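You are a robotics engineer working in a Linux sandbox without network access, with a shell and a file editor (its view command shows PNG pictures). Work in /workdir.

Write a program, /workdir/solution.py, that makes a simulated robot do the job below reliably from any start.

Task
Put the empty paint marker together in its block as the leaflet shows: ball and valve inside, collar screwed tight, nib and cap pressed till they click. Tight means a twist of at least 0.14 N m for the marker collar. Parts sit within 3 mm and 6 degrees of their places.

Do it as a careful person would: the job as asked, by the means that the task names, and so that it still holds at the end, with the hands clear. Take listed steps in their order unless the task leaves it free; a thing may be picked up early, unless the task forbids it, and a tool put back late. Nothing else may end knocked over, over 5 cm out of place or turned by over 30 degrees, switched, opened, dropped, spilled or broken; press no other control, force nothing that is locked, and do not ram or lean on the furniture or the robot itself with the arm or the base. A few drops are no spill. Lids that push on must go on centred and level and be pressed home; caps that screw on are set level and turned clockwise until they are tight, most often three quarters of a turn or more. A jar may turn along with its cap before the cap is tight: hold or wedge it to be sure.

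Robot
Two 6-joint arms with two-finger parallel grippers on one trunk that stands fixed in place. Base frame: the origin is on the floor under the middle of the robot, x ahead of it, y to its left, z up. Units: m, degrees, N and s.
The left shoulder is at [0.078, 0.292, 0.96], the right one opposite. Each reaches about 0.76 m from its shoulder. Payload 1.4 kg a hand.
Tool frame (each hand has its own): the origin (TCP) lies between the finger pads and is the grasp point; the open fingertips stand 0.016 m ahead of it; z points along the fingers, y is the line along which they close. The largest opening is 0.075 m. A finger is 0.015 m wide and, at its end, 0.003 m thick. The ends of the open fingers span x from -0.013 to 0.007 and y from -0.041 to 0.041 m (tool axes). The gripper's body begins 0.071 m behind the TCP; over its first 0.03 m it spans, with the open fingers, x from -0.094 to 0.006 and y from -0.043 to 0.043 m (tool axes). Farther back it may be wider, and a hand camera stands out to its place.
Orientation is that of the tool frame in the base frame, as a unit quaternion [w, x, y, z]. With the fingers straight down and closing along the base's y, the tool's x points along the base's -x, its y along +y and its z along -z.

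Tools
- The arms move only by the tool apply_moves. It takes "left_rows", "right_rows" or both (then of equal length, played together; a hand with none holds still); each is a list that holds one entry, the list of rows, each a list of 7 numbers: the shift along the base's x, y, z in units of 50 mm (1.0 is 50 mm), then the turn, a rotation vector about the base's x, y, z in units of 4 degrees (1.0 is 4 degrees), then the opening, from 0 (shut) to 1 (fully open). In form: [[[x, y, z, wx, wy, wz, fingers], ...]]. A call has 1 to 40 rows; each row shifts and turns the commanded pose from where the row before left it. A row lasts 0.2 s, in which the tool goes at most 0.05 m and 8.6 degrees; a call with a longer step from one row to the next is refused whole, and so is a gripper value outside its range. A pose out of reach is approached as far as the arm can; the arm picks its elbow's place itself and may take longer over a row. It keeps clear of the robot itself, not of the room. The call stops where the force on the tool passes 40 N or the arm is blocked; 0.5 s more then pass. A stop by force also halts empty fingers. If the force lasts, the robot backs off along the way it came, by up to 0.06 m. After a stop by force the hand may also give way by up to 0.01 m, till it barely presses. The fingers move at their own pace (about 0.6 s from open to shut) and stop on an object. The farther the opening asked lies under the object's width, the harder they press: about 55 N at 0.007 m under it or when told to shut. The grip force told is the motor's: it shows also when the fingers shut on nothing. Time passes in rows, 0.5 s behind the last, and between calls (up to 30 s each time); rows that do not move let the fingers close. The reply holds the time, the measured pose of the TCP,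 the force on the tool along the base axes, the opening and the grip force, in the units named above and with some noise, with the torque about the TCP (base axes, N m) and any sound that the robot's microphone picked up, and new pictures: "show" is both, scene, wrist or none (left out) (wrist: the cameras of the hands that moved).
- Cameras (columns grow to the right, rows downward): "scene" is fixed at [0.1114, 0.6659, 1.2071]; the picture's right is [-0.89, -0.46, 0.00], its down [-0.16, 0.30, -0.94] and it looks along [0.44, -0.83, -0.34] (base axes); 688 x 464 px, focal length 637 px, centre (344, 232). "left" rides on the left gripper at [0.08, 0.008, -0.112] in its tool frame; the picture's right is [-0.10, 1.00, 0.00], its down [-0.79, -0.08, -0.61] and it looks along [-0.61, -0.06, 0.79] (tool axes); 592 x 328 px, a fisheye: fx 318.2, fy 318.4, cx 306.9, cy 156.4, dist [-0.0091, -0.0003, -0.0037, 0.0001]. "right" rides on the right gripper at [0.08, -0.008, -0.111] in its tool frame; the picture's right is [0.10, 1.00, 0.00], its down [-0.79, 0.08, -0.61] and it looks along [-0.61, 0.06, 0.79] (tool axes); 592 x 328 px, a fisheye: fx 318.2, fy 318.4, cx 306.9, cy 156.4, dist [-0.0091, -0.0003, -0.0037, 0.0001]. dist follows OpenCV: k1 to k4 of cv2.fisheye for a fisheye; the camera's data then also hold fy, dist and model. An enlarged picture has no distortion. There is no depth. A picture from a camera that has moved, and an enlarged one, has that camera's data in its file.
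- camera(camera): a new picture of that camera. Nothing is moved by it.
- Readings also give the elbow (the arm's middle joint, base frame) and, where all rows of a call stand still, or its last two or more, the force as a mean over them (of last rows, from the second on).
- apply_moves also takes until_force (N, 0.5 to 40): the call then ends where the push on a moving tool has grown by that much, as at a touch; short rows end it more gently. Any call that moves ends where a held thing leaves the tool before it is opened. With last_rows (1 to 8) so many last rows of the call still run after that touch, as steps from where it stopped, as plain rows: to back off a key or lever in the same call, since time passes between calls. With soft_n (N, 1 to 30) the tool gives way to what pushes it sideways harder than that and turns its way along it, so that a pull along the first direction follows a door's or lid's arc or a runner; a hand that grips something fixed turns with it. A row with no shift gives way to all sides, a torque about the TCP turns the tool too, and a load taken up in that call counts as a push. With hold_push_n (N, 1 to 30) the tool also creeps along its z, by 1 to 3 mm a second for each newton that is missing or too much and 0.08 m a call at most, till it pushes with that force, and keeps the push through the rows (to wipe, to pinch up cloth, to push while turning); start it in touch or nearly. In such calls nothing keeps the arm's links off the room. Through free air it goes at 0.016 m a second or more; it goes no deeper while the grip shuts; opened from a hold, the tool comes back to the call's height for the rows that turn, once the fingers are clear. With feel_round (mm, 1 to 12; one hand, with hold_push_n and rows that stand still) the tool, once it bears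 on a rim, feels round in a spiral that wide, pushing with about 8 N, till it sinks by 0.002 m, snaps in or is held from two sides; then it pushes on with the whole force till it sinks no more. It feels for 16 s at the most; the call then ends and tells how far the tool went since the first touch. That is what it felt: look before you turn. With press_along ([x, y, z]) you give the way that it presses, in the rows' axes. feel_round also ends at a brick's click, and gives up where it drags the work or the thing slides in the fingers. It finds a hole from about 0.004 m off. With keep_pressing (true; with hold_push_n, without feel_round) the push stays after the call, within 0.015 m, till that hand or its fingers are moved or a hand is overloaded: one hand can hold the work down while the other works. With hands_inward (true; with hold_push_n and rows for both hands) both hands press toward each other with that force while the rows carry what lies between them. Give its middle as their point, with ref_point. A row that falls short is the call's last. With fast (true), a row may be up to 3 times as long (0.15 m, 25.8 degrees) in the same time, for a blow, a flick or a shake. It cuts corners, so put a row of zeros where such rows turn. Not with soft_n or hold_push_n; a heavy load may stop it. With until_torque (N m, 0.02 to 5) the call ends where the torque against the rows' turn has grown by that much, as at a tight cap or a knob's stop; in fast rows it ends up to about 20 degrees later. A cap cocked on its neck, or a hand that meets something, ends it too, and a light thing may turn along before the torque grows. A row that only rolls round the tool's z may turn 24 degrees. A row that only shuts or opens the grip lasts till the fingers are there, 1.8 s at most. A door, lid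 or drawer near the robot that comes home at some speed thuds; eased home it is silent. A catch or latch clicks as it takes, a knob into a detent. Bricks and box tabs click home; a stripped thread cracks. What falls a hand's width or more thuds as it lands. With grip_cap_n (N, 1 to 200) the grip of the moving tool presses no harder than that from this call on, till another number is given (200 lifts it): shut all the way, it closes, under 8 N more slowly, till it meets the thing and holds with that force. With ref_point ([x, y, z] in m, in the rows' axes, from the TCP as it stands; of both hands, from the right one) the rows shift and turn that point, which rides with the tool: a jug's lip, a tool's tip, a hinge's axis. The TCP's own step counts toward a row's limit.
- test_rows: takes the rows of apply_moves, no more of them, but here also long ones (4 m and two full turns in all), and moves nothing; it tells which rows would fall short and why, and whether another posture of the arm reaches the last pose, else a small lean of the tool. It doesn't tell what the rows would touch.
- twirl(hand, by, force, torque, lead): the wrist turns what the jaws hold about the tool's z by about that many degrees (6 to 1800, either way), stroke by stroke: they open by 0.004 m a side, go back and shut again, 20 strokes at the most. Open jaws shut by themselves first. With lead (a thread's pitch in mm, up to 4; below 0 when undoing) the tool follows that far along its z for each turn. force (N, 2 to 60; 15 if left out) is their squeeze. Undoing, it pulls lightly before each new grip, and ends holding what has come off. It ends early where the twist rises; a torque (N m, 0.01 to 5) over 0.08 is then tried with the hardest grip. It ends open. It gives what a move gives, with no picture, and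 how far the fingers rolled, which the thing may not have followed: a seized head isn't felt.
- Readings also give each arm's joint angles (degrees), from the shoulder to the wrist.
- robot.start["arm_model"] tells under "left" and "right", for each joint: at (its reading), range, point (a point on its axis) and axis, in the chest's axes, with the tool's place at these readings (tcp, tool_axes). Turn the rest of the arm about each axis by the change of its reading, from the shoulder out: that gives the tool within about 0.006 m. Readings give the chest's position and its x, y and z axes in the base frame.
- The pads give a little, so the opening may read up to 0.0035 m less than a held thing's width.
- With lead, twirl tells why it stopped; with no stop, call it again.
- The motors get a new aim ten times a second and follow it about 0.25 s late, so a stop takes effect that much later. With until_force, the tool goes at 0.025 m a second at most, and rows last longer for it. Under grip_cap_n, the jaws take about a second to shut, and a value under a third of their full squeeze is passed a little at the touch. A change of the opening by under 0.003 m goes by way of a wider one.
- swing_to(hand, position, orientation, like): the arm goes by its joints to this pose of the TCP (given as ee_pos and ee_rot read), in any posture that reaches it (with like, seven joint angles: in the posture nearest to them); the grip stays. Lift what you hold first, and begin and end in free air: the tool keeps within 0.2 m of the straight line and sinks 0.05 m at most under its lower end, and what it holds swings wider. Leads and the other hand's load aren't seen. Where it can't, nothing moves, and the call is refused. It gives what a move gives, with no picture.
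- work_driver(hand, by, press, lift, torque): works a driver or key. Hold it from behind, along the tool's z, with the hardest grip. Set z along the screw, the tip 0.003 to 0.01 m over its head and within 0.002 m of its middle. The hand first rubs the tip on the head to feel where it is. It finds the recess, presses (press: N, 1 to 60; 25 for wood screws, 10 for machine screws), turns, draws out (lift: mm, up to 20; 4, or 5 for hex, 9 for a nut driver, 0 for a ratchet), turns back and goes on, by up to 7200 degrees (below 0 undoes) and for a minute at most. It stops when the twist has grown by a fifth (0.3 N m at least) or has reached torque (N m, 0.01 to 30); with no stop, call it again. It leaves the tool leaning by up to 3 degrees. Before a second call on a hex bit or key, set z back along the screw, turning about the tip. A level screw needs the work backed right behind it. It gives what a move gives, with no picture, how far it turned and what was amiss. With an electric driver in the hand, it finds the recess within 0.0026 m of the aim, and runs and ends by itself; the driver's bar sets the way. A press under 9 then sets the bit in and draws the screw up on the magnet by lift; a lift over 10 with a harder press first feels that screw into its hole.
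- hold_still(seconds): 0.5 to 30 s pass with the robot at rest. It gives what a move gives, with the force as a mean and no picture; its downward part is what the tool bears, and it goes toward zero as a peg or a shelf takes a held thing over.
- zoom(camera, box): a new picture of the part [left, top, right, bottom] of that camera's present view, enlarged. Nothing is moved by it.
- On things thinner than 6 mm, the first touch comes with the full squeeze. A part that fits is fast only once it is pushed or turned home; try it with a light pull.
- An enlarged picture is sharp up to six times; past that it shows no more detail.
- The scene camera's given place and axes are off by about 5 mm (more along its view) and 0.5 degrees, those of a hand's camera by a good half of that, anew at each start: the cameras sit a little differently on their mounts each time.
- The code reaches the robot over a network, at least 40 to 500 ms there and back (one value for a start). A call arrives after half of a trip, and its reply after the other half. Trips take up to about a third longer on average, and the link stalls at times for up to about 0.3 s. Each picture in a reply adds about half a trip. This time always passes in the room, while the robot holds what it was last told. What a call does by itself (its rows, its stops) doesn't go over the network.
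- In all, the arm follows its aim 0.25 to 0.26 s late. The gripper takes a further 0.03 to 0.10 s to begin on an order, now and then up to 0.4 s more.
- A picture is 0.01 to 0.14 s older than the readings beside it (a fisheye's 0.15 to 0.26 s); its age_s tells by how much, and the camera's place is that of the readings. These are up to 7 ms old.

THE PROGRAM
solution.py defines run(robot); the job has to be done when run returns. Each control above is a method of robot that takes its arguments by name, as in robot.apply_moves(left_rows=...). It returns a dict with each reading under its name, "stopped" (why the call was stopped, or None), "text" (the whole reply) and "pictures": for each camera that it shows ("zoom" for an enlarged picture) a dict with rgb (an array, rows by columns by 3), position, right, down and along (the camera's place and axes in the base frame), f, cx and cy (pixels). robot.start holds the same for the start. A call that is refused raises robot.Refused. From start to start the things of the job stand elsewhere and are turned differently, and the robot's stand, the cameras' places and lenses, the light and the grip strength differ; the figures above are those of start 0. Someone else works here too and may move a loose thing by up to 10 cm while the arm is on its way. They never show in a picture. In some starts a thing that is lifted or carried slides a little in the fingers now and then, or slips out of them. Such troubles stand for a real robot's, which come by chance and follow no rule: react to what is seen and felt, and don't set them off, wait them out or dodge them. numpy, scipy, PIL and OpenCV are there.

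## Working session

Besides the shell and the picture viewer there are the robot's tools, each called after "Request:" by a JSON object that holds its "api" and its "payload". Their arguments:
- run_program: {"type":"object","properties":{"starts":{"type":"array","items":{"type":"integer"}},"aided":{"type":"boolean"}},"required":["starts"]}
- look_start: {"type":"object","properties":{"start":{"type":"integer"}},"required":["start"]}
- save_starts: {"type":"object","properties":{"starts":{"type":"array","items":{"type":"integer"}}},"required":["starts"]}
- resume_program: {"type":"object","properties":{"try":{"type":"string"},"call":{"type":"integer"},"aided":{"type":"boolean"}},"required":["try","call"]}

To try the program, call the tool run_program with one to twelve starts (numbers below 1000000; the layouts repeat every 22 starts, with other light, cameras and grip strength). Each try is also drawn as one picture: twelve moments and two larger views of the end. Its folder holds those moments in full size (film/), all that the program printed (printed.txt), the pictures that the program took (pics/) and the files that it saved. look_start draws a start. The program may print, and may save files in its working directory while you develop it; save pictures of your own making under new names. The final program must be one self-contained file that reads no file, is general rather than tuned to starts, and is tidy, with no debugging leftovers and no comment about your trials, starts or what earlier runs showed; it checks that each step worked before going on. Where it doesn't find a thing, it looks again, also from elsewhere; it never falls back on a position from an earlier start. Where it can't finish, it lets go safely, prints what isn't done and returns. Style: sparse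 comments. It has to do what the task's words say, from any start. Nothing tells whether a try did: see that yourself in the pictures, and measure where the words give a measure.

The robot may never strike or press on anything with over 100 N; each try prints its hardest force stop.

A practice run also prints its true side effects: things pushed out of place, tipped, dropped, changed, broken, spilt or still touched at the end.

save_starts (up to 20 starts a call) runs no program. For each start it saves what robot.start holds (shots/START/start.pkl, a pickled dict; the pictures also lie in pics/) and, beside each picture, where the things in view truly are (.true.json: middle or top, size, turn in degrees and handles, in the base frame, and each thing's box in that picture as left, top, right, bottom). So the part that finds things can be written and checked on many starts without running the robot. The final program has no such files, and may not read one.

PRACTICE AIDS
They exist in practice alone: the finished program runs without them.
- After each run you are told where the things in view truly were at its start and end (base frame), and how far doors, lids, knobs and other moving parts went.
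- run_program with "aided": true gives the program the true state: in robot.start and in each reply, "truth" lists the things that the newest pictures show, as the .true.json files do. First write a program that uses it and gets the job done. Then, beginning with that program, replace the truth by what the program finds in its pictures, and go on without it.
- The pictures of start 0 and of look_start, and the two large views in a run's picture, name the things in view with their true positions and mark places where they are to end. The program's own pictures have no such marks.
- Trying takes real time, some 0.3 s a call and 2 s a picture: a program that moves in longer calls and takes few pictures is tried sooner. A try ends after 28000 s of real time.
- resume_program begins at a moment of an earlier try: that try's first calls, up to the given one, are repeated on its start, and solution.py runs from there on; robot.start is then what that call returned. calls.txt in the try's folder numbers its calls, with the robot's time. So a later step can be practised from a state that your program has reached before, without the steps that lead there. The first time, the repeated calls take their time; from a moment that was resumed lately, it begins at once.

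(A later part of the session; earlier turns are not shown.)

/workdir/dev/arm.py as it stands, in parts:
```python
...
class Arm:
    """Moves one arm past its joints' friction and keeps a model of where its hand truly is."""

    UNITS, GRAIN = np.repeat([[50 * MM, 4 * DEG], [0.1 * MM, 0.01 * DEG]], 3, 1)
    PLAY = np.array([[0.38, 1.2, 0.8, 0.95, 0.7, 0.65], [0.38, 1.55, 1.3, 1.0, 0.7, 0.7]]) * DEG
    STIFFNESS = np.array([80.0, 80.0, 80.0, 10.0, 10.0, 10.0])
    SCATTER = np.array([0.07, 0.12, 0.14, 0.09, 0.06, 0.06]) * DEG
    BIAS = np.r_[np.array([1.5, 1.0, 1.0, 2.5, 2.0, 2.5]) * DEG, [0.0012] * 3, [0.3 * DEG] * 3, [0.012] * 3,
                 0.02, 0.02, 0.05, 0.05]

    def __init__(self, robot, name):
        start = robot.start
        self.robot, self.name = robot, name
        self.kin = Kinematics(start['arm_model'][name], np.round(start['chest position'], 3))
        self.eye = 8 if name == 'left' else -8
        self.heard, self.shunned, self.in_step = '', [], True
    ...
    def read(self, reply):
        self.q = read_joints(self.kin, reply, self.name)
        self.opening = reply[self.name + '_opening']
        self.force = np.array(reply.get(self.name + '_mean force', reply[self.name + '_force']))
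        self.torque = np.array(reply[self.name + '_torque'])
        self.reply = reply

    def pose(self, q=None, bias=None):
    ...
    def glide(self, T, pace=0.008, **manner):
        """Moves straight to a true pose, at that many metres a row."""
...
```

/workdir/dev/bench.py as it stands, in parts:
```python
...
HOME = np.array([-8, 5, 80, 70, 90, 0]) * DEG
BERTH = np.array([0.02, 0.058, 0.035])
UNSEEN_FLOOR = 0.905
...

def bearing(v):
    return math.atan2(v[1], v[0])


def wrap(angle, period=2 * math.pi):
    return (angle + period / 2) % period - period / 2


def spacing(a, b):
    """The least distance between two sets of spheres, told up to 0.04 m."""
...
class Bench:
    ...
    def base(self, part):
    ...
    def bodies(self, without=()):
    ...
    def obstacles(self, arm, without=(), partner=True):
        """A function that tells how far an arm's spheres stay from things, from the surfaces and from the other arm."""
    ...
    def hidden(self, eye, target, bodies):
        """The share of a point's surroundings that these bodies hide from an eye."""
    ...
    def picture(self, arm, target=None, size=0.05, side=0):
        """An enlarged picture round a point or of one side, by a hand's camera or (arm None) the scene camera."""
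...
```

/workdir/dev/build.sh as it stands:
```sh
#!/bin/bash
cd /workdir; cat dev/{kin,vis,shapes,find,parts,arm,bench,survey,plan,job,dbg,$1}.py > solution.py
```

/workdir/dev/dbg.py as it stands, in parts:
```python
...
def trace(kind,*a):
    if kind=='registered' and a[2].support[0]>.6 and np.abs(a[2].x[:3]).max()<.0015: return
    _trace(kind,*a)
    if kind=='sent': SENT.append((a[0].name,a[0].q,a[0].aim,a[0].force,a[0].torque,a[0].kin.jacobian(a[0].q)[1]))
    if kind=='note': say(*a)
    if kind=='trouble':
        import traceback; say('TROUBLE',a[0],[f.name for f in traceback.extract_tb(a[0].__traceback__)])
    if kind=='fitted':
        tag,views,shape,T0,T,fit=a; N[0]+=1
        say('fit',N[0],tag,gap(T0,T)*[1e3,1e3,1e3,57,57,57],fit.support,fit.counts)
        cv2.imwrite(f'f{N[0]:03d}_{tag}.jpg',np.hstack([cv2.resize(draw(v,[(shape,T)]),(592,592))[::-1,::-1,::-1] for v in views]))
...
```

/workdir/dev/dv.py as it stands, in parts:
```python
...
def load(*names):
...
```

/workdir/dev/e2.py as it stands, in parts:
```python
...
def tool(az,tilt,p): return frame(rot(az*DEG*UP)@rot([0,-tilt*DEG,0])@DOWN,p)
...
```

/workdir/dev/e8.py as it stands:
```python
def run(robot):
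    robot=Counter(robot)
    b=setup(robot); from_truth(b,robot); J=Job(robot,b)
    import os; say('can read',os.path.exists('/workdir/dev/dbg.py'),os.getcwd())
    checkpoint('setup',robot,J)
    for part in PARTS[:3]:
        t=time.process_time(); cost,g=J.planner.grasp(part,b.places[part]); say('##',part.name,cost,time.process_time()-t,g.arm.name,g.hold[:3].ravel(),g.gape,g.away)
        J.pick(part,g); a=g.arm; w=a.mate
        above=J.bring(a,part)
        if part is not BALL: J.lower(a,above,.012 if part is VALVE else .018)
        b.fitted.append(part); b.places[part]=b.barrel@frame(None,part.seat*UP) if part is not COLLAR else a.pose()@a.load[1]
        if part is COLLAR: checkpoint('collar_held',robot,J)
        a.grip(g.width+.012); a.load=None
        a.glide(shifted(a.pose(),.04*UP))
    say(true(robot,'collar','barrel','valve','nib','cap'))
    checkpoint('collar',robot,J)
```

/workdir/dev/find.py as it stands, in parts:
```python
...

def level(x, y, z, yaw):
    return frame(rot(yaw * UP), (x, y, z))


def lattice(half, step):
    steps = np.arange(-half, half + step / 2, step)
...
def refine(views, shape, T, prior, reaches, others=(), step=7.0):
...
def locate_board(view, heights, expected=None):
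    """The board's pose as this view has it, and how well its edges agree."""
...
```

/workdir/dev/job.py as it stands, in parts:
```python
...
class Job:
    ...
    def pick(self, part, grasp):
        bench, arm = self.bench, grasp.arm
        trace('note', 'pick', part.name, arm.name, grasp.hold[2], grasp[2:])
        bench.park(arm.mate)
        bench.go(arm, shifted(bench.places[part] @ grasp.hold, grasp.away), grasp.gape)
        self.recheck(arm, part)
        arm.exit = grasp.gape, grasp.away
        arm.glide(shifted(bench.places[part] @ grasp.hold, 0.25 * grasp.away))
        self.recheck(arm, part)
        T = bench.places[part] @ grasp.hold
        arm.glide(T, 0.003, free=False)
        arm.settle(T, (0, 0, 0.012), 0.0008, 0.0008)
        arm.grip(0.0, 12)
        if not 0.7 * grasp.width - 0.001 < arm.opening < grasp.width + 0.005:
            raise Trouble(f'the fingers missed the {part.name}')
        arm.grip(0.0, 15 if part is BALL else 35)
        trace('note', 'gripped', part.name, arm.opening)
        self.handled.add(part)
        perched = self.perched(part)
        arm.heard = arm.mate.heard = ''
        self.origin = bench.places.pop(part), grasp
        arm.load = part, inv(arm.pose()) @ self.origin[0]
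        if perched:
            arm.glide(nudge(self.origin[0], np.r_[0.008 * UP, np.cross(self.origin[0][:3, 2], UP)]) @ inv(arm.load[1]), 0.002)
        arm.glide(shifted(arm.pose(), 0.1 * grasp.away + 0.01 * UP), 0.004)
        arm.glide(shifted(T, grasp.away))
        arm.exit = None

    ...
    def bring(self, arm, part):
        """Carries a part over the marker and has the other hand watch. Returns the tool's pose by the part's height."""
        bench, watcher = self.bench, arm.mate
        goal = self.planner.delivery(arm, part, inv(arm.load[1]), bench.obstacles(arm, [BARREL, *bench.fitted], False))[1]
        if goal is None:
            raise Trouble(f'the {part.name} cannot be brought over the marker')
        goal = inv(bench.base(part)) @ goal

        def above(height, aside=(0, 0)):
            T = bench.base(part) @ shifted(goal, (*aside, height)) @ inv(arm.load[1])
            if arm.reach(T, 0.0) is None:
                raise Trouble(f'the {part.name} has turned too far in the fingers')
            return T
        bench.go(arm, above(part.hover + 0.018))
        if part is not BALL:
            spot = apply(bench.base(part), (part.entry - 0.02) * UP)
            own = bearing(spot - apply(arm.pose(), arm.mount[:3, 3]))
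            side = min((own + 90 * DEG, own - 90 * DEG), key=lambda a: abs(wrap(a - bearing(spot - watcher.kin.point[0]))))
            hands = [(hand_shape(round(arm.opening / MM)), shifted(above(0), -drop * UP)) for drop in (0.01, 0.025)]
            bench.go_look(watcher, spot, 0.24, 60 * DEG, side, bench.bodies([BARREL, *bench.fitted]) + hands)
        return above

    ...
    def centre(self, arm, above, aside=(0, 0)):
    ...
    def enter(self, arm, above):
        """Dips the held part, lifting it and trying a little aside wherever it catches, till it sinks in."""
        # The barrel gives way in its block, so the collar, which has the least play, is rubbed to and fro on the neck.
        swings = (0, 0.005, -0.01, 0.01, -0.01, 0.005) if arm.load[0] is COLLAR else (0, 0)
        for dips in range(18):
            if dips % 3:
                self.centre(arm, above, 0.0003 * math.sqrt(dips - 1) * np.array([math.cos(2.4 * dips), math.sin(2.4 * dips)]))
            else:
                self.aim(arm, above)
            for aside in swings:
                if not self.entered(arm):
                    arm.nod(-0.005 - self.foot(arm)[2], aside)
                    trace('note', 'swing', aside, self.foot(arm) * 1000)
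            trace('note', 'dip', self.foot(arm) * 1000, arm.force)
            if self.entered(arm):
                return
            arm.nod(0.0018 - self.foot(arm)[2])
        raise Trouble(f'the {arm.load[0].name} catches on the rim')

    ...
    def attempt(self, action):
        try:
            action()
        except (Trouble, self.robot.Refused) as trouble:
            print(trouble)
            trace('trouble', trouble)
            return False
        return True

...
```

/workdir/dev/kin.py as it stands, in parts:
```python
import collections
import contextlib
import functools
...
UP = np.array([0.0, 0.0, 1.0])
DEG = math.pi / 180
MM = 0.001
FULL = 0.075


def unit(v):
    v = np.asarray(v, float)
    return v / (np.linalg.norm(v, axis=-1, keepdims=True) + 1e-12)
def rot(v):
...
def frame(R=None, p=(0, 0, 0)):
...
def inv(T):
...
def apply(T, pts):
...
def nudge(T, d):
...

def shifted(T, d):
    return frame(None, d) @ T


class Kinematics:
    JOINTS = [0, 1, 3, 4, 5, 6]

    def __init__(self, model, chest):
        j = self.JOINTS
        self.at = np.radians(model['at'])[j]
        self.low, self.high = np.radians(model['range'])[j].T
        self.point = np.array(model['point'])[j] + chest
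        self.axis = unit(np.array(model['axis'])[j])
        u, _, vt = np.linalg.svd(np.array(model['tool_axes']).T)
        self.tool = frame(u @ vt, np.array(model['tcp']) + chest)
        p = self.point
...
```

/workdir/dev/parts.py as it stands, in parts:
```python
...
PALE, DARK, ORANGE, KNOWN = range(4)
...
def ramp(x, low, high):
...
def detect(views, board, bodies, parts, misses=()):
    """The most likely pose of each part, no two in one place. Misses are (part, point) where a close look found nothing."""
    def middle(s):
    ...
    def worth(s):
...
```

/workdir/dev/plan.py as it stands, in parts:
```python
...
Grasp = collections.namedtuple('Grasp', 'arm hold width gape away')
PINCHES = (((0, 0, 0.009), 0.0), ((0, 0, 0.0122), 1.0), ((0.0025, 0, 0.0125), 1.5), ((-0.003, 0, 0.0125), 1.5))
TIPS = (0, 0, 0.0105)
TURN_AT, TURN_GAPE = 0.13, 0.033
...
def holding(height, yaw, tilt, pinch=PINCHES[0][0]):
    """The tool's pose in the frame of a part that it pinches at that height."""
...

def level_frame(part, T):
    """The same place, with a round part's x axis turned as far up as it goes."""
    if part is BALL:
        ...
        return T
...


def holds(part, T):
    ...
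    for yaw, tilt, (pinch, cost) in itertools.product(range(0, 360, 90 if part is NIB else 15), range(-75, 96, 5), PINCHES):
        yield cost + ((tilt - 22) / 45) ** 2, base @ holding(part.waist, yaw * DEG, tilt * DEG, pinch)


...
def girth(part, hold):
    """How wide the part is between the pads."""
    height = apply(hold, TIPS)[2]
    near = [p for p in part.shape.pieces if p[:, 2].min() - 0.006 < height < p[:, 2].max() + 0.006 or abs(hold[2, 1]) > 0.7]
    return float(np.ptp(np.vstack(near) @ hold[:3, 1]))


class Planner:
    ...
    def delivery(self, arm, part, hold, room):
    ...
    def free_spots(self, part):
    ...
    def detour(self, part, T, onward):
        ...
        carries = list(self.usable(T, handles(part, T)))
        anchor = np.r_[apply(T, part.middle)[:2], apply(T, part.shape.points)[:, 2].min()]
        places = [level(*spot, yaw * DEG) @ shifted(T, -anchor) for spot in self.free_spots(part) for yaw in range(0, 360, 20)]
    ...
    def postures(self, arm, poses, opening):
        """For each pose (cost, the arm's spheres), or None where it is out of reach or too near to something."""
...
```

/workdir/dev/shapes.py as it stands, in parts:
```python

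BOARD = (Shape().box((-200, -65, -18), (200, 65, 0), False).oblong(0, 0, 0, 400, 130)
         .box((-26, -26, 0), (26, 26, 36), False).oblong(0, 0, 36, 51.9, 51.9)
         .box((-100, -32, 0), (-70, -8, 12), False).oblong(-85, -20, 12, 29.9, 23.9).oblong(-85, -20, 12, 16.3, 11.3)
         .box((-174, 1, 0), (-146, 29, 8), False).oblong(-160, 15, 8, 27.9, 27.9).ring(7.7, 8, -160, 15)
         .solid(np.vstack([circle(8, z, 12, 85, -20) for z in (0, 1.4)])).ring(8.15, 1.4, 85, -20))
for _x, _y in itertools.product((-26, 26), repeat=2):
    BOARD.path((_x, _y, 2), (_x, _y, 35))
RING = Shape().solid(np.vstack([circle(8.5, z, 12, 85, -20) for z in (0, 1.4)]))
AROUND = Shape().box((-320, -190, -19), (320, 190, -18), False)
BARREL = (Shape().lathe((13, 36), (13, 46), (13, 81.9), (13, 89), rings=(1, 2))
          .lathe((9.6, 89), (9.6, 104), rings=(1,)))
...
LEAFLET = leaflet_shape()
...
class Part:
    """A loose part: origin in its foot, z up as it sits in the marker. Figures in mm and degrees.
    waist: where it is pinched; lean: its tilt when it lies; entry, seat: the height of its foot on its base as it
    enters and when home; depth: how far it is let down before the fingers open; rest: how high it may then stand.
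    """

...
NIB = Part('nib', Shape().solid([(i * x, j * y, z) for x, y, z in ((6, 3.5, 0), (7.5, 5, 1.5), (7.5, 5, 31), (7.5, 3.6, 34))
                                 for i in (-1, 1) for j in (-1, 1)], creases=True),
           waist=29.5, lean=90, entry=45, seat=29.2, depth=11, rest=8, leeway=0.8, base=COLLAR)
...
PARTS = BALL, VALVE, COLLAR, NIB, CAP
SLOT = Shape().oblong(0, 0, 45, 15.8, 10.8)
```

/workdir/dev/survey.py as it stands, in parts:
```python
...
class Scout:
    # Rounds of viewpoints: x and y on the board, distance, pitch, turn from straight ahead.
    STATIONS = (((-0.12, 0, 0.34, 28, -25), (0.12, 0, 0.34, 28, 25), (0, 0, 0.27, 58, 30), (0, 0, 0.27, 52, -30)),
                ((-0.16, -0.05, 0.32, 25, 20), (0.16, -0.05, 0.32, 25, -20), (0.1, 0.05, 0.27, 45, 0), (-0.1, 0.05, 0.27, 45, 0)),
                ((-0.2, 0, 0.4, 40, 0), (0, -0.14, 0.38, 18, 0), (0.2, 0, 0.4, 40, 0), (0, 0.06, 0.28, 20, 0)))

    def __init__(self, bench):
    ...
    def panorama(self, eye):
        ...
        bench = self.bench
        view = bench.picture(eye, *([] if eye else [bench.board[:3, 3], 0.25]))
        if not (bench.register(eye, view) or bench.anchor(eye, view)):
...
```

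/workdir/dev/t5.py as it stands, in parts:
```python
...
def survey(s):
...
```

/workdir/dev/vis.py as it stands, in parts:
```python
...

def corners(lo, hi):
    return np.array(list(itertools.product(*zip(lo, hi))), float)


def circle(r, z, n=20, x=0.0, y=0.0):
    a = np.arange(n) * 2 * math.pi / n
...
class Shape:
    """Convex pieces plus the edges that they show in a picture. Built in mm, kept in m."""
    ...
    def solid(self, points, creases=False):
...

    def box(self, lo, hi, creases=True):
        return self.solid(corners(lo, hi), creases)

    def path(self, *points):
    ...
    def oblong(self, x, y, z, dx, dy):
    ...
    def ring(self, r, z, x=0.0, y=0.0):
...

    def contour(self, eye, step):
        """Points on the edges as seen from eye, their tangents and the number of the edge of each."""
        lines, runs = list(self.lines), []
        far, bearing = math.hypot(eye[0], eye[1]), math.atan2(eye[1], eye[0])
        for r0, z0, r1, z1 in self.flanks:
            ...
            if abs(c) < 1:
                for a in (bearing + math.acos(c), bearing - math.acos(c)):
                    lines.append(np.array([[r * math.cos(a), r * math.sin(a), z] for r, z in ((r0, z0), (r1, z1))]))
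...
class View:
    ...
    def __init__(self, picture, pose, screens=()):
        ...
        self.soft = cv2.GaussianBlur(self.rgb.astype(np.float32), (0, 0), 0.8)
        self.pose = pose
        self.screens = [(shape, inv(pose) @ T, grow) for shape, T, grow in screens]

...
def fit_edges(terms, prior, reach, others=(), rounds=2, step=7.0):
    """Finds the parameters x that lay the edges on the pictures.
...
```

```bash
cd /workdir && for n in kin vis shapes find parts arm bench survey plan job main; do awk -v n=$n 'length>120 && $0 !~ /^ *trace\(/ {print n":"NR": "$0}' dev/$n.py; done
```

```text
vis:47:         return self.path(*[(x + i * dx / 2, y + j * dy / 2, z) for i, j in ((1, 1), (1, -1), (-1, -1), (-1, 1), (1, 1))])
vis:62:         return self.solid(np.vstack([circle(r * math.cos(a), r + r * math.sin(a), 10) for a in np.linspace(-1.4, 1.4, 7)]))
vis:89:             c = circle(1.0, 0.0, int(np.clip(2 * math.pi * self.radius / step, 12, 60))) @ [side, np.cross(ray, side), ray]
shapes:78: NIB = Part('nib', Shape().solid([(i * x, j * y, z) for x, y, z in ((6, 3.5, 0), (7.5, 5, 1.5), (7.5, 5, 31), (7.5, 3.6, 34))
find:42:     grid = np.stack(np.meshgrid(np.arange(0, 1.0, cell), np.arange(-0.65, 0.65, cell), [0.0], indexing='ij'), -1)[:, :, 0]
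parts:16:     """Per pixel: whether something pale, dark or orange stands before the wood or the table, and whether that can be told."""
parts:40:     dark = np.maximum(ramp(np.minimum(sunk, -lighter), 0.2, 0.65) * ramp(red + yellow, 0.3, 0.2), ramp(-light, 0.6, 0.9)) * (1 - orange)
parts:42:     return np.float32(np.dstack([np.maximum(odd, orange) * (1 - large) * (1 - dark), dark, orange, known]) * known[..., None])
parts:96:         edges = np.array([cv2.GaussianBlur(cv2.dilate((p / (power[0] + power[6] + 0.025 ** 2)) ** 6, np.ones((5, 5))), (0, 0), 0.8)
parts:117:     plan = cv2.GaussianBlur(cv2.morphologyEx(plan, cv2.MORPH_TOPHAT, np.ones((25, 25))), (0, 0), 0.5 if tint == PALE else 2.5)
parts:144:         fit = fit_edges([(view, part.shape, place) for view in views], [0.003, 0.003, 0.0001] + turns, reach, bodies, step=step)
parts:173:     """The most likely pose of each part, no two in one place. Misses are (part, point) where a close look found nothing."""
parts:188:         if s.part not in chosen and worth(s) > 0.6 and all(math.dist(middle(s), middle(o)) > 0.014 for o in chosen.values()):
arm:152:             self.read(self.robot.swing_to(hand=self.name, position=self.command[:3, 3].tolist(), orientation=[w, x, y, z],
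arm:199:         """Raises or lowers the hand by the shoulder alone, so that it strays little, and swings it aside by the base joint."""
bench:107:                 yield rng.dirichlet([0.5] * 3) @ [arm.q, goal, HOME] + rng.normal(size=6) * [12, 12, 18, 20, 20, 20] * DEG
bench:167:         for turn, p, d in itertools.product(np.arange(-120, 121, 15) * DEG, pitches, distance + np.array([0, 0.04, 0.09])):
bench:247:         seen, support = locate_board(view, self.board[2, 3] + np.arange(-0.03, 0.031, 0.015), bearing(self.board[:3, 0]))
bench:280:                 fit = fit_edges([(*shot, functools.partial(nudge, T)) for shot in shots], [0.005] * 3 + [0.002] * 3, reach)
survey:8:                 ((-0.16, -0.05, 0.32, 25, 20), (0.16, -0.05, 0.32, 25, -20), (0.1, 0.05, 0.27, 45, 0), (-0.1, 0.05, 0.27, 45, 0)),
survey:57:         """Follows the board and the leaflet if they have slid a little. Tells how well they fit the scene camera's picture."""
survey:74:         halves = [bench.picture(eye, side=side) if eye else bench.picture(None, apply(bench.board, (0.14 * side, 0, 0)), 0.2)
survey:108:         bench.leaflet = refine(views, LEAFLET, bench.leaflet, [0.01, 0.01, 0.001, 0.003, 0.003, 0.03], (0.012, 0.003), bench.bodies(), 14.0)[0]
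survey:109:         bench.places = detect(views, bench.board, bench.bodies(), [p for p in PARTS if p not in bench.fitted], self.misses)
plan:39:     for yaw, tilt, (pinch, cost) in itertools.product(range(0, 360, 90 if part is NIB else 15), range(-75, 96, 5), PINCHES):
plan:48:     for yaw, skew, tilt, (pinch, cost) in itertools.product(range(0, 360, 90), (0, -10, 10), range(-40, 60, 6), PINCHES):
plan:58:     near = [p for p in part.shape.pieces if p[:, 2].min() - 0.006 < height < p[:, 2].max() + 0.006 or abs(hold[2, 1]) > 0.7]
plan:119:             if tool[2, 2] < -0.3 and abs(tool[2, 1]) < 0.6 and (apply(tool, hand[:, :3])[:, 2] - hand[:, 3]).min() > self.bench.table:
plan:141:             blind = self.bench.hidden(apply(T @ hold, arm.mount[:3, 3]), apply(T, part.middle), self.bench.bodies([part]))
plan:158:         places = [level(*spot, yaw * DEG) @ shifted(T, -anchor) for spot in self.free_spots(part) for yaw in range(0, 360, 20)]
plan:189:             turns = {tilt: list(self.postures(turner, [barrel @ holding(TURN_AT, ahead + y, tilt, TIPS) for y in yaws], TURN_GAPE))
plan:211:         for arm, yaw, tilt in itertools.product(bench.arms, range(0, 360, 90 if part is NIB else 15), range(-30, 55, 3)):
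job:131:         T = refine([view], SLOT, bench.base(NIB) @ level(0, 0, 0, yaw), [0.0003] * 3 + [1e-3, 1e-3, 0.1], (0.001,), step=4.0)[0]
job:184:             arm.glide(nudge(self.origin[0], np.r_[0.008 * UP, np.cross(self.origin[0][:3, 2], UP)]) @ inv(arm.load[1]), 0.002)
job:193:         T = shifted(T, max(0.0, apply(place, part.shape.points)[:, 2].min() - apply(T @ hold, part.shape.points)[:, 2].min()) * UP)
job:231:         goal = self.planner.delivery(arm, part, inv(arm.load[1]), bench.obstacles(arm, [BARREL, *bench.fitted], False))[1]
job:245:             side = min((own + 90 * DEG, own - 90 * DEG), key=lambda a: abs(wrap(a - bearing(spot - watcher.kin.point[0]))))
job:295:                 self.centre(arm, above, 0.0003 * math.sqrt(dips - 1) * np.array([math.cos(2.4 * dips), math.sin(2.4 * dips)]))
job:387:         """Turns on in short steps with a firm grip, till the stroke ends or the twist is enough. Tells whether it is tight."""
```

```bash
cd /workdir && mkdir -p dev/bak1 && cp dev/{kin,vis,shapes,find,parts,arm,bench,survey,plan,job,main,dbg}.py dev/bak1/ && python - <<'EOF'
import sys; sys.path.insert(0,'dev'); from ed import *
sub('dev/kin.py',('''import collections
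''','''"""Puts the paint marker together: ball, valve, collar, nib, cap.

Things are found by fitting the edges of their models to the pictures. The board is the landmark by which each
hand's camera tells where that hand truly is. The arms are steered joint by joint, past the joints' friction.
"""
import collections
'''),
('''FULL = 0.075

''','''FULL = 0.075


# ---------------------------------------------------------------- poses and kinematics
'''),
('''def shifted(T, d):
    return frame(None, d) @ T
''','''def shifted(T, d):
    return frame(None, d) @ T


def level(x, y, z, yaw):
    return frame(rot(yaw * UP), (x, y, z))


def bearing(v):
    return math.atan2(v[1], v[0])


def wrap(angle, period=2 * math.pi):
    return (angle + period / 2) % period - period / 2
'''))
sub('dev/find.py',('''def level(x, y, z, yaw):
    return frame(rot(yaw * UP), (x, y, z))


''',''),
("""    grid = np.stack(np.meshgrid(np.arange(0, 1.0, cell), np.arange(-0.65, 0.65, cell), [0.0], indexing='ij'), -1)[:, :, 0]
    stamp = np.stack(np.meshgrid(*[np.arange(-half, half + 1) * cell] * 2, [0.0], indexing='ij'), -1)[:, :, 0]
""","""    grid = np.dstack(np.meshgrid(np.arange(0, 1.0, cell), np.arange(-0.65, 0.65, cell), [0.0], indexing='ij'))
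    stamp = np.dstack(np.meshgrid(*[np.arange(-half, half + 1) * cell] * 2, [0.0], indexing='ij'))
"""))
sub('dev/vis.py',
("        return self.path(*[(x + i * dx / 2, y + j * dy / 2, z) for i, j in ((1, 1), (1, -1), (-1, -1), (-1, 1), (1, 1))])",
"        signs = (1, 1), (1, -1), (-1, -1), (-1, 1), (1, 1)\n        return self.path(*[(x + i * dx / 2, y + j * dy / 2, z) for i, j in signs])"),
("        return self.solid(np.vstack([circle(r * math.cos(a), r + r * math.sin(a), 10) for a in np.linspace(-1.4, 1.4, 7)]))",
"        latitudes = np.linspace(-1.4, 1.4, 7)\n        return self.solid(np.vstack([circle(r * math.cos(a), r + r * math.sin(a), 10) for a in latitudes]))"),
("12, 60))) @ [side, np.cross(ray, side), ray]","12, 60)))\n            c = c @ [side, np.cross(ray, side), ray]"),
("far, bearing = math.hypot(eye[0], eye[1]), math.atan2(eye[1], eye[0])","far = math.hypot(eye[0], eye[1])"),
("(bearing + math.acos(c), bearing - math.acos(c))","(bearing(eye) + math.acos(c), bearing(eye) - math.acos(c))"),
("        self.pose = pose\n","        self.pose, self.known, self.tints = pose, False, None\n"),
('''    def contour(self, eye, step):''','''    def lowest(self, T):
        return apply(T, self.points)[:, 2].min()

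    def contour(self, eye, step):'''))
sub('dev/shapes.py',
('''BOARD = (Shape().box((-200, -65, -18), (200, 65, 0), False).oblong(0, 0, 0, 400, 130)
         .box((-26, -26, 0), (26, 26, 36), False).oblong(0, 0, 36, 51.9, 51.9)
         .box((-100, -32, 0), (-70, -8, 12), False).oblong(-85, -20, 12, 29.9, 23.9).oblong(-85, -20, 12, 16.3, 11.3)
         .box((-174, 1, 0), (-146, 29, 8), False).oblong(-160, 15, 8, 27.9, 27.9).ring(7.7, 8, -160, 15)
         .solid(np.vstack([circle(8, z, 12, 85, -20) for z in (0, 1.4)])).ring(8.15, 1.4, 85, -20))
for _x, _y in itertools.product((-26, 26), repeat=2):
    BOARD.path((_x, _y, 2), (_x, _y, 35))
''','''# ---------------------------------------------------------------- models of the things and of the robot

def board_shape():
    """The board with the barrel's block and the three small holders, the origin on its top."""
    shape = Shape().box((-200, -65, -18), (200, 65, 0), False).oblong(0, 0, 0, 400, 130)
    shape.box((-26, -26, 0), (26, 26, 36), False).oblong(0, 0, 36, 51.9, 51.9)
    shape.box((-100, -32, 0), (-70, -8, 12), False).oblong(-85, -20, 12, 29.9, 23.9).oblong(-85, -20, 12, 16.3, 11.3)
    shape.box((-174, 1, 0), (-146, 29, 8), False).oblong(-160, 15, 8, 27.9, 27.9).ring(7.7, 8, -160, 15)
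    shape.solid(np.vstack([circle(8, z, 12, 85, -20) for z in (0, 1.4)])).ring(8.15, 1.4, 85, -20)
    for x, y in itertools.product((-26, 26), repeat=2):
        shape.path((x, y, 2), (x, y, 35))
    return shape


BOARD = board_shape()
'''),
('''NIB = Part('nib', Shape().solid([(i * x, j * y, z) for x, y, z in ((6, 3.5, 0), (7.5, 5, 1.5), (7.5, 5, 31), (7.5, 3.6, 34))
''','''NIB = Part('nib', Shape().solid([(i * x, j * y, z)
                                 for x, y, z in ((6, 3.5, 0), (7.5, 5, 1.5), (7.5, 5, 31), (7.5, 3.6, 34))
'''),
('''depth: how far it is let down before the fingers open; rest: how high it may then stand.
''','''depth: how far it is let down before the fingers open; rest: how high it may then stand;
    leeway: how far off centre it may be aimed; hover: how high it waits over its entry.
'''))
s=open('dev/shapes.py').read().replace(', False)',')'); open('dev/shapes.py','w').write(s)
sub('dev/vis.py',('''    def box(self, lo, hi, creases=True):
        return self.solid(corners(lo, hi), creases)''','''    def box(self, low, high):
        return self.solid(list(itertools.product(*zip(low, high))))'''),
('''def corners(lo, hi):
    return np.array(list(itertools.product(*zip(lo, hi))), float)


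''',''))
sub('dev/parts.py',
('"""Per pixel: whether something pale, dark or orange stands before the wood or the table, and whether that can be told."""','"""Per pixel: whether something pale, dark or orange is before the wood or table, and whether that is known."""'),
("    dark = np.maximum(ramp(np.minimum(sunk, -lighter), 0.2, 0.65) * ramp(red + yellow, 0.3, 0.2), ramp(-light, 0.6, 0.9)) * (1 - orange)",
"    dark = ramp(np.minimum(sunk, -lighter), 0.2, 0.65) * ramp(red + yellow, 0.3, 0.2)\n    dark = np.maximum(dark, ramp(-light, 0.6, 0.9)) * (1 - orange)"),
("    return np.float32(np.dstack([np.maximum(odd, orange) * (1 - large) * (1 - dark), dark, orange, known]) * known[..., None])",
"    pale = np.maximum(odd, orange) * (1 - large) * (1 - dark)\n    return np.float32(np.dstack([pale, dark, orange, known]) * known[..., None])"),
('''        edges = np.array([cv2.GaussianBlur(cv2.dilate((p / (power[0] + power[6] + 0.025 ** 2)) ** 6, np.ones((5, 5))), (0, 0), 0.8)
                          for p in power])''','''        edges = [(p / (power[0] + power[6] + 0.025 ** 2)) ** 6 for p in power]
        edges = np.array([cv2.GaussianBlur(cv2.dilate(edge, np.ones((5, 5))), (0, 0), 0.8) for edge in edges])'''),
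("    plan = cv2.GaussianBlur(cv2.morphologyEx(plan, cv2.MORPH_TOPHAT, np.ones((25, 25))), (0, 0), 0.5 if tint == PALE else 2.5)",
"    plan = cv2.morphologyEx(plan, cv2.MORPH_TOPHAT, np.ones((25, 25)))\n    plan = cv2.GaussianBlur(plan, (0, 0), 0.5 if tint == PALE else 2.5)"),
("        fit = fit_edges([(view, part.shape, place) for view in views], [0.003, 0.003, 0.0001] + turns, reach, bodies, step=step)",
"        terms = [(view, part.shape, place) for view in views]\n        fit = fit_edges(terms, [0.003, 0.003, 0.0001] + turns, reach, bodies, step=step)"),
('"""The most likely pose of each part, no two in one place. Misses are (part, point) where a close look found nothing."""','"""The likeliest pose of each part, no two in one place. Misses: (part, point) where a close look found none."""'),
('''        if s.part not in chosen and worth(s) > 0.6 and all(math.dist(middle(s), middle(o)) > 0.014 for o in chosen.values()):''',
'''        apart = all(math.dist(middle(s), middle(other)) > 0.014 for other in chosen.values())
        if s.part not in chosen and worth(s) > 0.6 and apart:'''))
sub('dev/arm.py',
('''            self.read(self.robot.swing_to(hand=self.name, position=self.command[:3, 3].tolist(), orientation=[w, x, y, z],
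                                          like=self.reply[self.name + '_joint angles']))''',
'''            self.read(self.robot.swing_to(hand=self.name, position=self.command[:3, 3].tolist(),
                                          orientation=[w, x, y, z], like=self.reply[self.name + '_joint angles']))'''),
('"""Raises or lowers the hand by the shoulder alone, so that it strays little, and swings it aside by the base joint."""','"""Raises the hand by the shoulder alone, so that it strays little, and swings it aside by the base joint."""'),
("        self.force = np.array(reply.get(self.name + '_mean force', reply[self.name + '_force']))\n",""),
('''    UNITS, GRAIN = np.repeat([[50 * MM, 4 * DEG], [0.1 * MM, 0.01 * DEG]], 3, 1)
''','''    UNITS, GRAIN = np.repeat([[50 * MM, 4 * DEG], [0.1 * MM, 0.01 * DEG]], 3, 1)
    # Per joint: the dead band either way, N m per radian, and the scatter of where it stops.
'''),
('''    BIAS = np.r_[''','''    # The spread of the unknowns: joint offsets, the tool's shift and turn, the stand's shift, sag.
    BIAS = np.r_['''))
sub('dev/bench.py',
('''def bearing(v):
    return math.atan2(v[1], v[0])


def wrap(angle, period=2 * math.pi):
    return (angle + period / 2) % period - period / 2


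''',''),
("BERTH = np.array([0.02, 0.058, 0.035])","BERTH = np.array([0.02, 0.058, 0.035])  # from things, from the surfaces, from the other arm"),
("                yield rng.dirichlet([0.5] * 3) @ [arm.q, goal, HOME] + rng.normal(size=6) * [12, 12, 18, 20, 20, 20] * DEG",
"                between = rng.dirichlet([0.5] * 3) @ [arm.q, goal, HOME]\n                yield between + rng.normal(size=6) * [12, 12, 18, 20, 20, 20] * DEG"),
("        for turn, p, d in itertools.product(np.arange(-120, 121, 15) * DEG, pitches, distance + np.array([0, 0.04, 0.09])):",
"        distances = distance + np.array([0, 0.04, 0.09])\n        for turn, p, d in itertools.product(np.arange(-120, 121, 15) * DEG, pitches, distances):"),
("        seen, support = locate_board(view, self.board[2, 3] + np.arange(-0.03, 0.031, 0.015), bearing(self.board[:3, 0]))",
"        heights = self.board[2, 3] + np.arange(-0.03, 0.031, 0.015)\n        seen, support = locate_board(view, heights, bearing(self.board[:3, 0]))"),
("                fit = fit_edges([(*shot, functools.partial(nudge, T)) for shot in shots], [0.005] * 3 + [0.002] * 3, reach)",
"                terms = [(*shot, functools.partial(nudge, T)) for shot in shots]\n                fit = fit_edges(terms, [0.005] * 3 + [0.002] * 3, reach)"))
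sub('dev/survey.py',
('''    STATIONS = (((-0.12, 0, 0.34, 28, -25), (0.12, 0, 0.34, 28, 25), (0, 0, 0.27, 58, 30), (0, 0, 0.27, 52, -30)),
                ((-0.16, -0.05, 0.32, 25, 20), (0.16, -0.05, 0.32, 25, -20), (0.1, 0.05, 0.27, 45, 0), (-0.1, 0.05, 0.27, 45, 0)),
                ((-0.2, 0, 0.4, 40, 0), (0, -0.14, 0.38, 18, 0), (0.2, 0, 0.4, 40, 0), (0, 0.06, 0.28, 20, 0)))''',
'''    STATIONS = (((-0.12, 0, 0.34, 28, -25), (0.12, 0, 0.34, 28, 25), (0, 0, 0.27, 58, 30), (0, 0, 0.27, 52, -30)),
                ((-0.16, -0.05, 0.32, 25, 20), (0.16, -0.05, 0.32, 25, -20),
                 (0.1, 0.05, 0.27, 45, 0), (-0.1, 0.05, 0.27, 45, 0)),
                ((-0.2, 0, 0.4, 40, 0), (0, -0.14, 0.38, 18, 0), (0.2, 0, 0.4, 40, 0), (0, 0.06, 0.28, 20, 0)))'''),
('"""Follows the board and the leaflet if they have slid a little. Tells how well they fit the scene camera\'s picture."""','"""Follows the board and the leaflet by the scene camera if they have slid. Tells how well they fit."""'),
('''        halves = [bench.picture(eye, side=side) if eye else bench.picture(None, apply(bench.board, (0.14 * side, 0, 0)), 0.2)
                  for side in (-1, 1)]''','''        if eye:
            halves = [bench.picture(eye, side=side) for side in (-1, 1)]
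        else:
            halves = [bench.picture(None, apply(bench.board, (x, 0, 0)), 0.2) for x in (-0.14, 0.14)]'''),
("        view = bench.picture(eye, *([] if eye else [bench.board[:3, 3], 0.25]))","        view = bench.picture(eye) if eye else bench.picture(None, bench.board[:3, 3], 0.25)"),
('''        bench.leaflet = refine(views, LEAFLET, bench.leaflet, [0.01, 0.01, 0.001, 0.003, 0.003, 0.03], (0.012, 0.003), bench.bodies(), 14.0)[0]
        bench.places = detect(views, bench.board, bench.bodies(), [p for p in PARTS if p not in bench.fitted], self.misses)
''','''        prior = [0.01, 0.01, 0.001, 0.003, 0.003, 0.03]
        bench.leaflet = refine(views, LEAFLET, bench.leaflet, prior, (0.012, 0.003), bench.bodies(), 14.0)[0]
        loose = [part for part in PARTS if part not in bench.fitted]
        bench.places = detect(views, bench.board, bench.bodies(), loose, self.misses)
'''))
sub('dev/plan.py',
("PINCHES = (","# Where between the pads a part may be pinched, and what that costs.\nPINCHES = ("),
('''def level_frame(part, T):''','''def facings(part):
    return np.arange(0, 360, 90 if part is NIB else 15) * DEG


def level_frame(part, T):'''),
("itertools.product(range(0, 360, 90 if part is NIB else 15), range(-75, 96, 5), PINCHES):","itertools.product(facings(part), range(-75, 96, 5), PINCHES):"),
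("base @ holding(part.waist, yaw * DEG, tilt * DEG, pinch)","base @ holding(part.waist, yaw, tilt * DEG, pinch)"),
('''    for yaw, skew, tilt, (pinch, cost) in itertools.product(range(0, 360, 90), (0, -10, 10), range(-40, 60, 6), PINCHES):''',
'''    choices = itertools.product(range(0, 360, 90), (0, -10, 10), range(-40, 60, 6), PINCHES)
    for yaw, skew, tilt, (pinch, cost) in choices:'''),
('''    height = apply(hold, TIPS)[2]
    near = [p for p in part.shape.pieces if p[:, 2].min() - 0.006 < height < p[:, 2].max() + 0.006 or abs(hold[2, 1]) > 0.7]''',
'''    height, endwise = apply(hold, TIPS)[2], abs(hold[2, 1]) > 0.7
    near = [p for p in part.shape.pieces if endwise or p[:, 2].min() - 0.006 < height < p[:, 2].max() + 0.006]'''),
('''            if tool[2, 2] < -0.3 and abs(tool[2, 1]) < 0.6 and (apply(tool, hand[:, :3])[:, 2] - hand[:, 3]).min() > self.bench.table:''',
'''            downward = tool[2, 2] < -0.3 and abs(tool[2, 1]) < 0.6
            if downward and (apply(tool, hand[:, :3])[:, 2] - hand[:, 3]).min() > self.bench.table:'''),
('''            blind = self.bench.hidden(apply(T @ hold, arm.mount[:3, 3]), apply(T, part.middle), self.bench.bodies([part]))''',
'''            eye = apply(T @ hold, arm.mount[:3, 3])
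            blind = self.bench.hidden(eye, apply(T, part.middle), self.bench.bodies([part]))'''),
("apply(T, part.middle)[:2], apply(T, part.shape.points)[:, 2].min()]","apply(T, part.middle)[:2], part.shape.lowest(T)]"),
("@ shifted(T, -anchor) for spot in self.free_spots(part) for yaw in range(0, 360, 20)]","@ shifted(T, -anchor)\n                  for spot in self.free_spots(part) for yaw in range(0, 360, 20)]"),
('''            turns = {tilt: list(self.postures(turner, [barrel @ holding(TURN_AT, ahead + y, tilt, TIPS) for y in yaws], TURN_GAPE))
                     for tilt in np.array([-30, -15, 0, 15, 30, 45, 57, 68, 78]) * DEG}
''','''            turns = {}
            for tilt in np.array([-30, -15, 0, 15, 30, 45, 57, 68, 78]) * DEG:
                poses = [barrel @ holding(TURN_AT, yaw, tilt, TIPS) for yaw in ahead + yaws]
                turns[tilt] = list(self.postures(turner, poses, TURN_GAPE))
'''),
('''itertools.product(bench.arms, range(0, 360, 90 if part is NIB else 15), range(-30, 55, 3)):
            hold = holding(part.waist, yaw * DEG, tilt * DEG)''','''itertools.product(bench.arms, facings(part), range(-30, 55, 3)):
            hold = holding(part.waist, yaw, tilt * DEG)'''))
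sub('dev/job.py',
('''        T = refine([view], SLOT, bench.base(NIB) @ level(0, 0, 0, yaw), [0.0003] * 3 + [1e-3, 1e-3, 0.1], (0.001,), step=4.0)[0]''',
'''        T = bench.base(NIB) @ level(0, 0, 0, yaw)
        T = refine([view], SLOT, T, [0.0003] * 3 + [1e-3, 1e-3, 0.1], (0.001,), step=4.0)[0]'''),
('''        self.handled.add(part)
        perched = self.perched(part)
        arm.heard = arm.mate.heard = ''
        self.origin = bench.places.pop(part), grasp
        arm.load = part, inv(arm.pose()) @ self.origin[0]
        if perched:
            arm.glide(nudge(self.origin[0], np.r_[0.008 * UP, np.cross(self.origin[0][:3, 2], UP)]) @ inv(arm.load[1]), 0.002)
''','''        self.handled.add(part)
        arm.heard = arm.mate.heard = ''
        perched, place = self.perched(part), bench.places.pop(part)
        self.origin = place, grasp
        arm.load = part, inv(arm.pose()) @ place
        if perched:
            # Set upright as it rises, it cannot wedge on the marker.
            arm.glide(nudge(place, np.r_[0.008 * UP, np.cross(place[:3, 2], UP)]) @ inv(arm.load[1]), 0.002)
'''),
("apply(place, part.shape.points)[:, 2].min() - apply(T @ hold, part.shape.points)[:, 2].min()","part.shape.lowest(place) - part.shape.lowest(T @ hold)"),
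('''        goal = self.planner.delivery(arm, part, inv(arm.load[1]), bench.obstacles(arm, [BARREL, *bench.fitted], False))[1]''',
'''        room = bench.obstacles(arm, [BARREL, *bench.fitted], False)
        goal = self.planner.delivery(arm, part, inv(arm.load[1]), room)[1]'''),
('''            own = bearing(spot - apply(arm.pose(), arm.mount[:3, 3]))
            side = min((own + 90 * DEG, own - 90 * DEG), key=lambda a: abs(wrap(a - bearing(spot - watcher.kin.point[0]))))''',
'''            own, ahead = bearing(spot - apply(arm.pose(), arm.mount[:3, 3])), bearing(spot - watcher.kin.point[0])
            side = min((own + 90 * DEG, own - 90 * DEG), key=lambda a: abs(wrap(a - ahead)))'''),
("self.centre(arm, above, 0.0003 * math.sqrt(dips - 1) * np.array([math.cos(2.4 * dips), math.sin(2.4 * dips)]))","self.centre(arm, above, 0.0003 * math.sqrt(dips - 1) * rot(2.4 * dips * UP)[:2, 0])"),
('"""Turns on in short steps with a firm grip, till the stroke ends or the twist is enough. Tells whether it is tight."""','"""Turns on in short steps with a firm grip till the stroke ends. Tells whether the collar came tight."""'))
s=open('dev/job.py').read().replace(', arm.force)',')'); open('dev/job.py','w').write(s)
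sub('dev/dbg.py',("a[0].force,",""))
EOF
python dev/final.py; awk 'length>120' solution.py; grep -n "box(" solution.py | cut -c1-80
```

```text
unused local sample self
unused local hidden self
unused local way_in self
unused local best self
unused local hold_collar self
2194 lines; 0 over 120; longest 120
186:    def box(self, low, high):
381:    shape = Shape().box((-200, -65, -18), (200, 65, 0)).oblong(0, 0, 0, 400,
382:    shape.box((-26, -26, 0), (26, 26, 36)).oblong(0, 0, 36, 51.9, 51.9)
383:    shape.box((-100, -32, 0), (-70, -8, 12)).oblong(-85, -20, 12, 29.9, 23.9
384:    shape.box((-174, 1, 0), (-146, 29, 8)).oblong(-160, 15, 8, 27.9, 27.9).r
393:AROUND = Shape().box((-320, -190, -19), (320, 190, -18))
396:STAND = (Shape().box((-60, -450, 800), (175, 450, 870))
404:    shape = Shape().box((-94, -43, -86), (6, 43, -66))
```

```bash
cd /workdir && python - <<'EOF'
import sys; sys.path.insert(0,'dev'); from ed import *
for f,n in (('vis','sample'),('bench','hidden'),('plan','way_in'),('plan','best'),('job','hold_collar')):
    sub(f'dev/{f}.py',(f'    def {n}(self, ',f'    @staticmethod\n    def {n}('))
sub('dev/job.py',("except (Trouble, self.robot.Refused) as trouble:","except (Trouble, self.robot.Refused, ValueError, cv2.error) as trouble:"))
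EOF
python dev/final.py; dev/build.sh e15; python -c "print([(s,s%22) for s in range(30008,30020)])"
```

```text
2199 lines; 0 over 120; longest 120
[(30008, 0), (30009, 1), (30010, 2), (30011, 3), (30012, 4), (30013, 5), (30014, 6), (30015, 7), (30016, 8), (30017, 9), (30018, 10), (30019, 11)]
```

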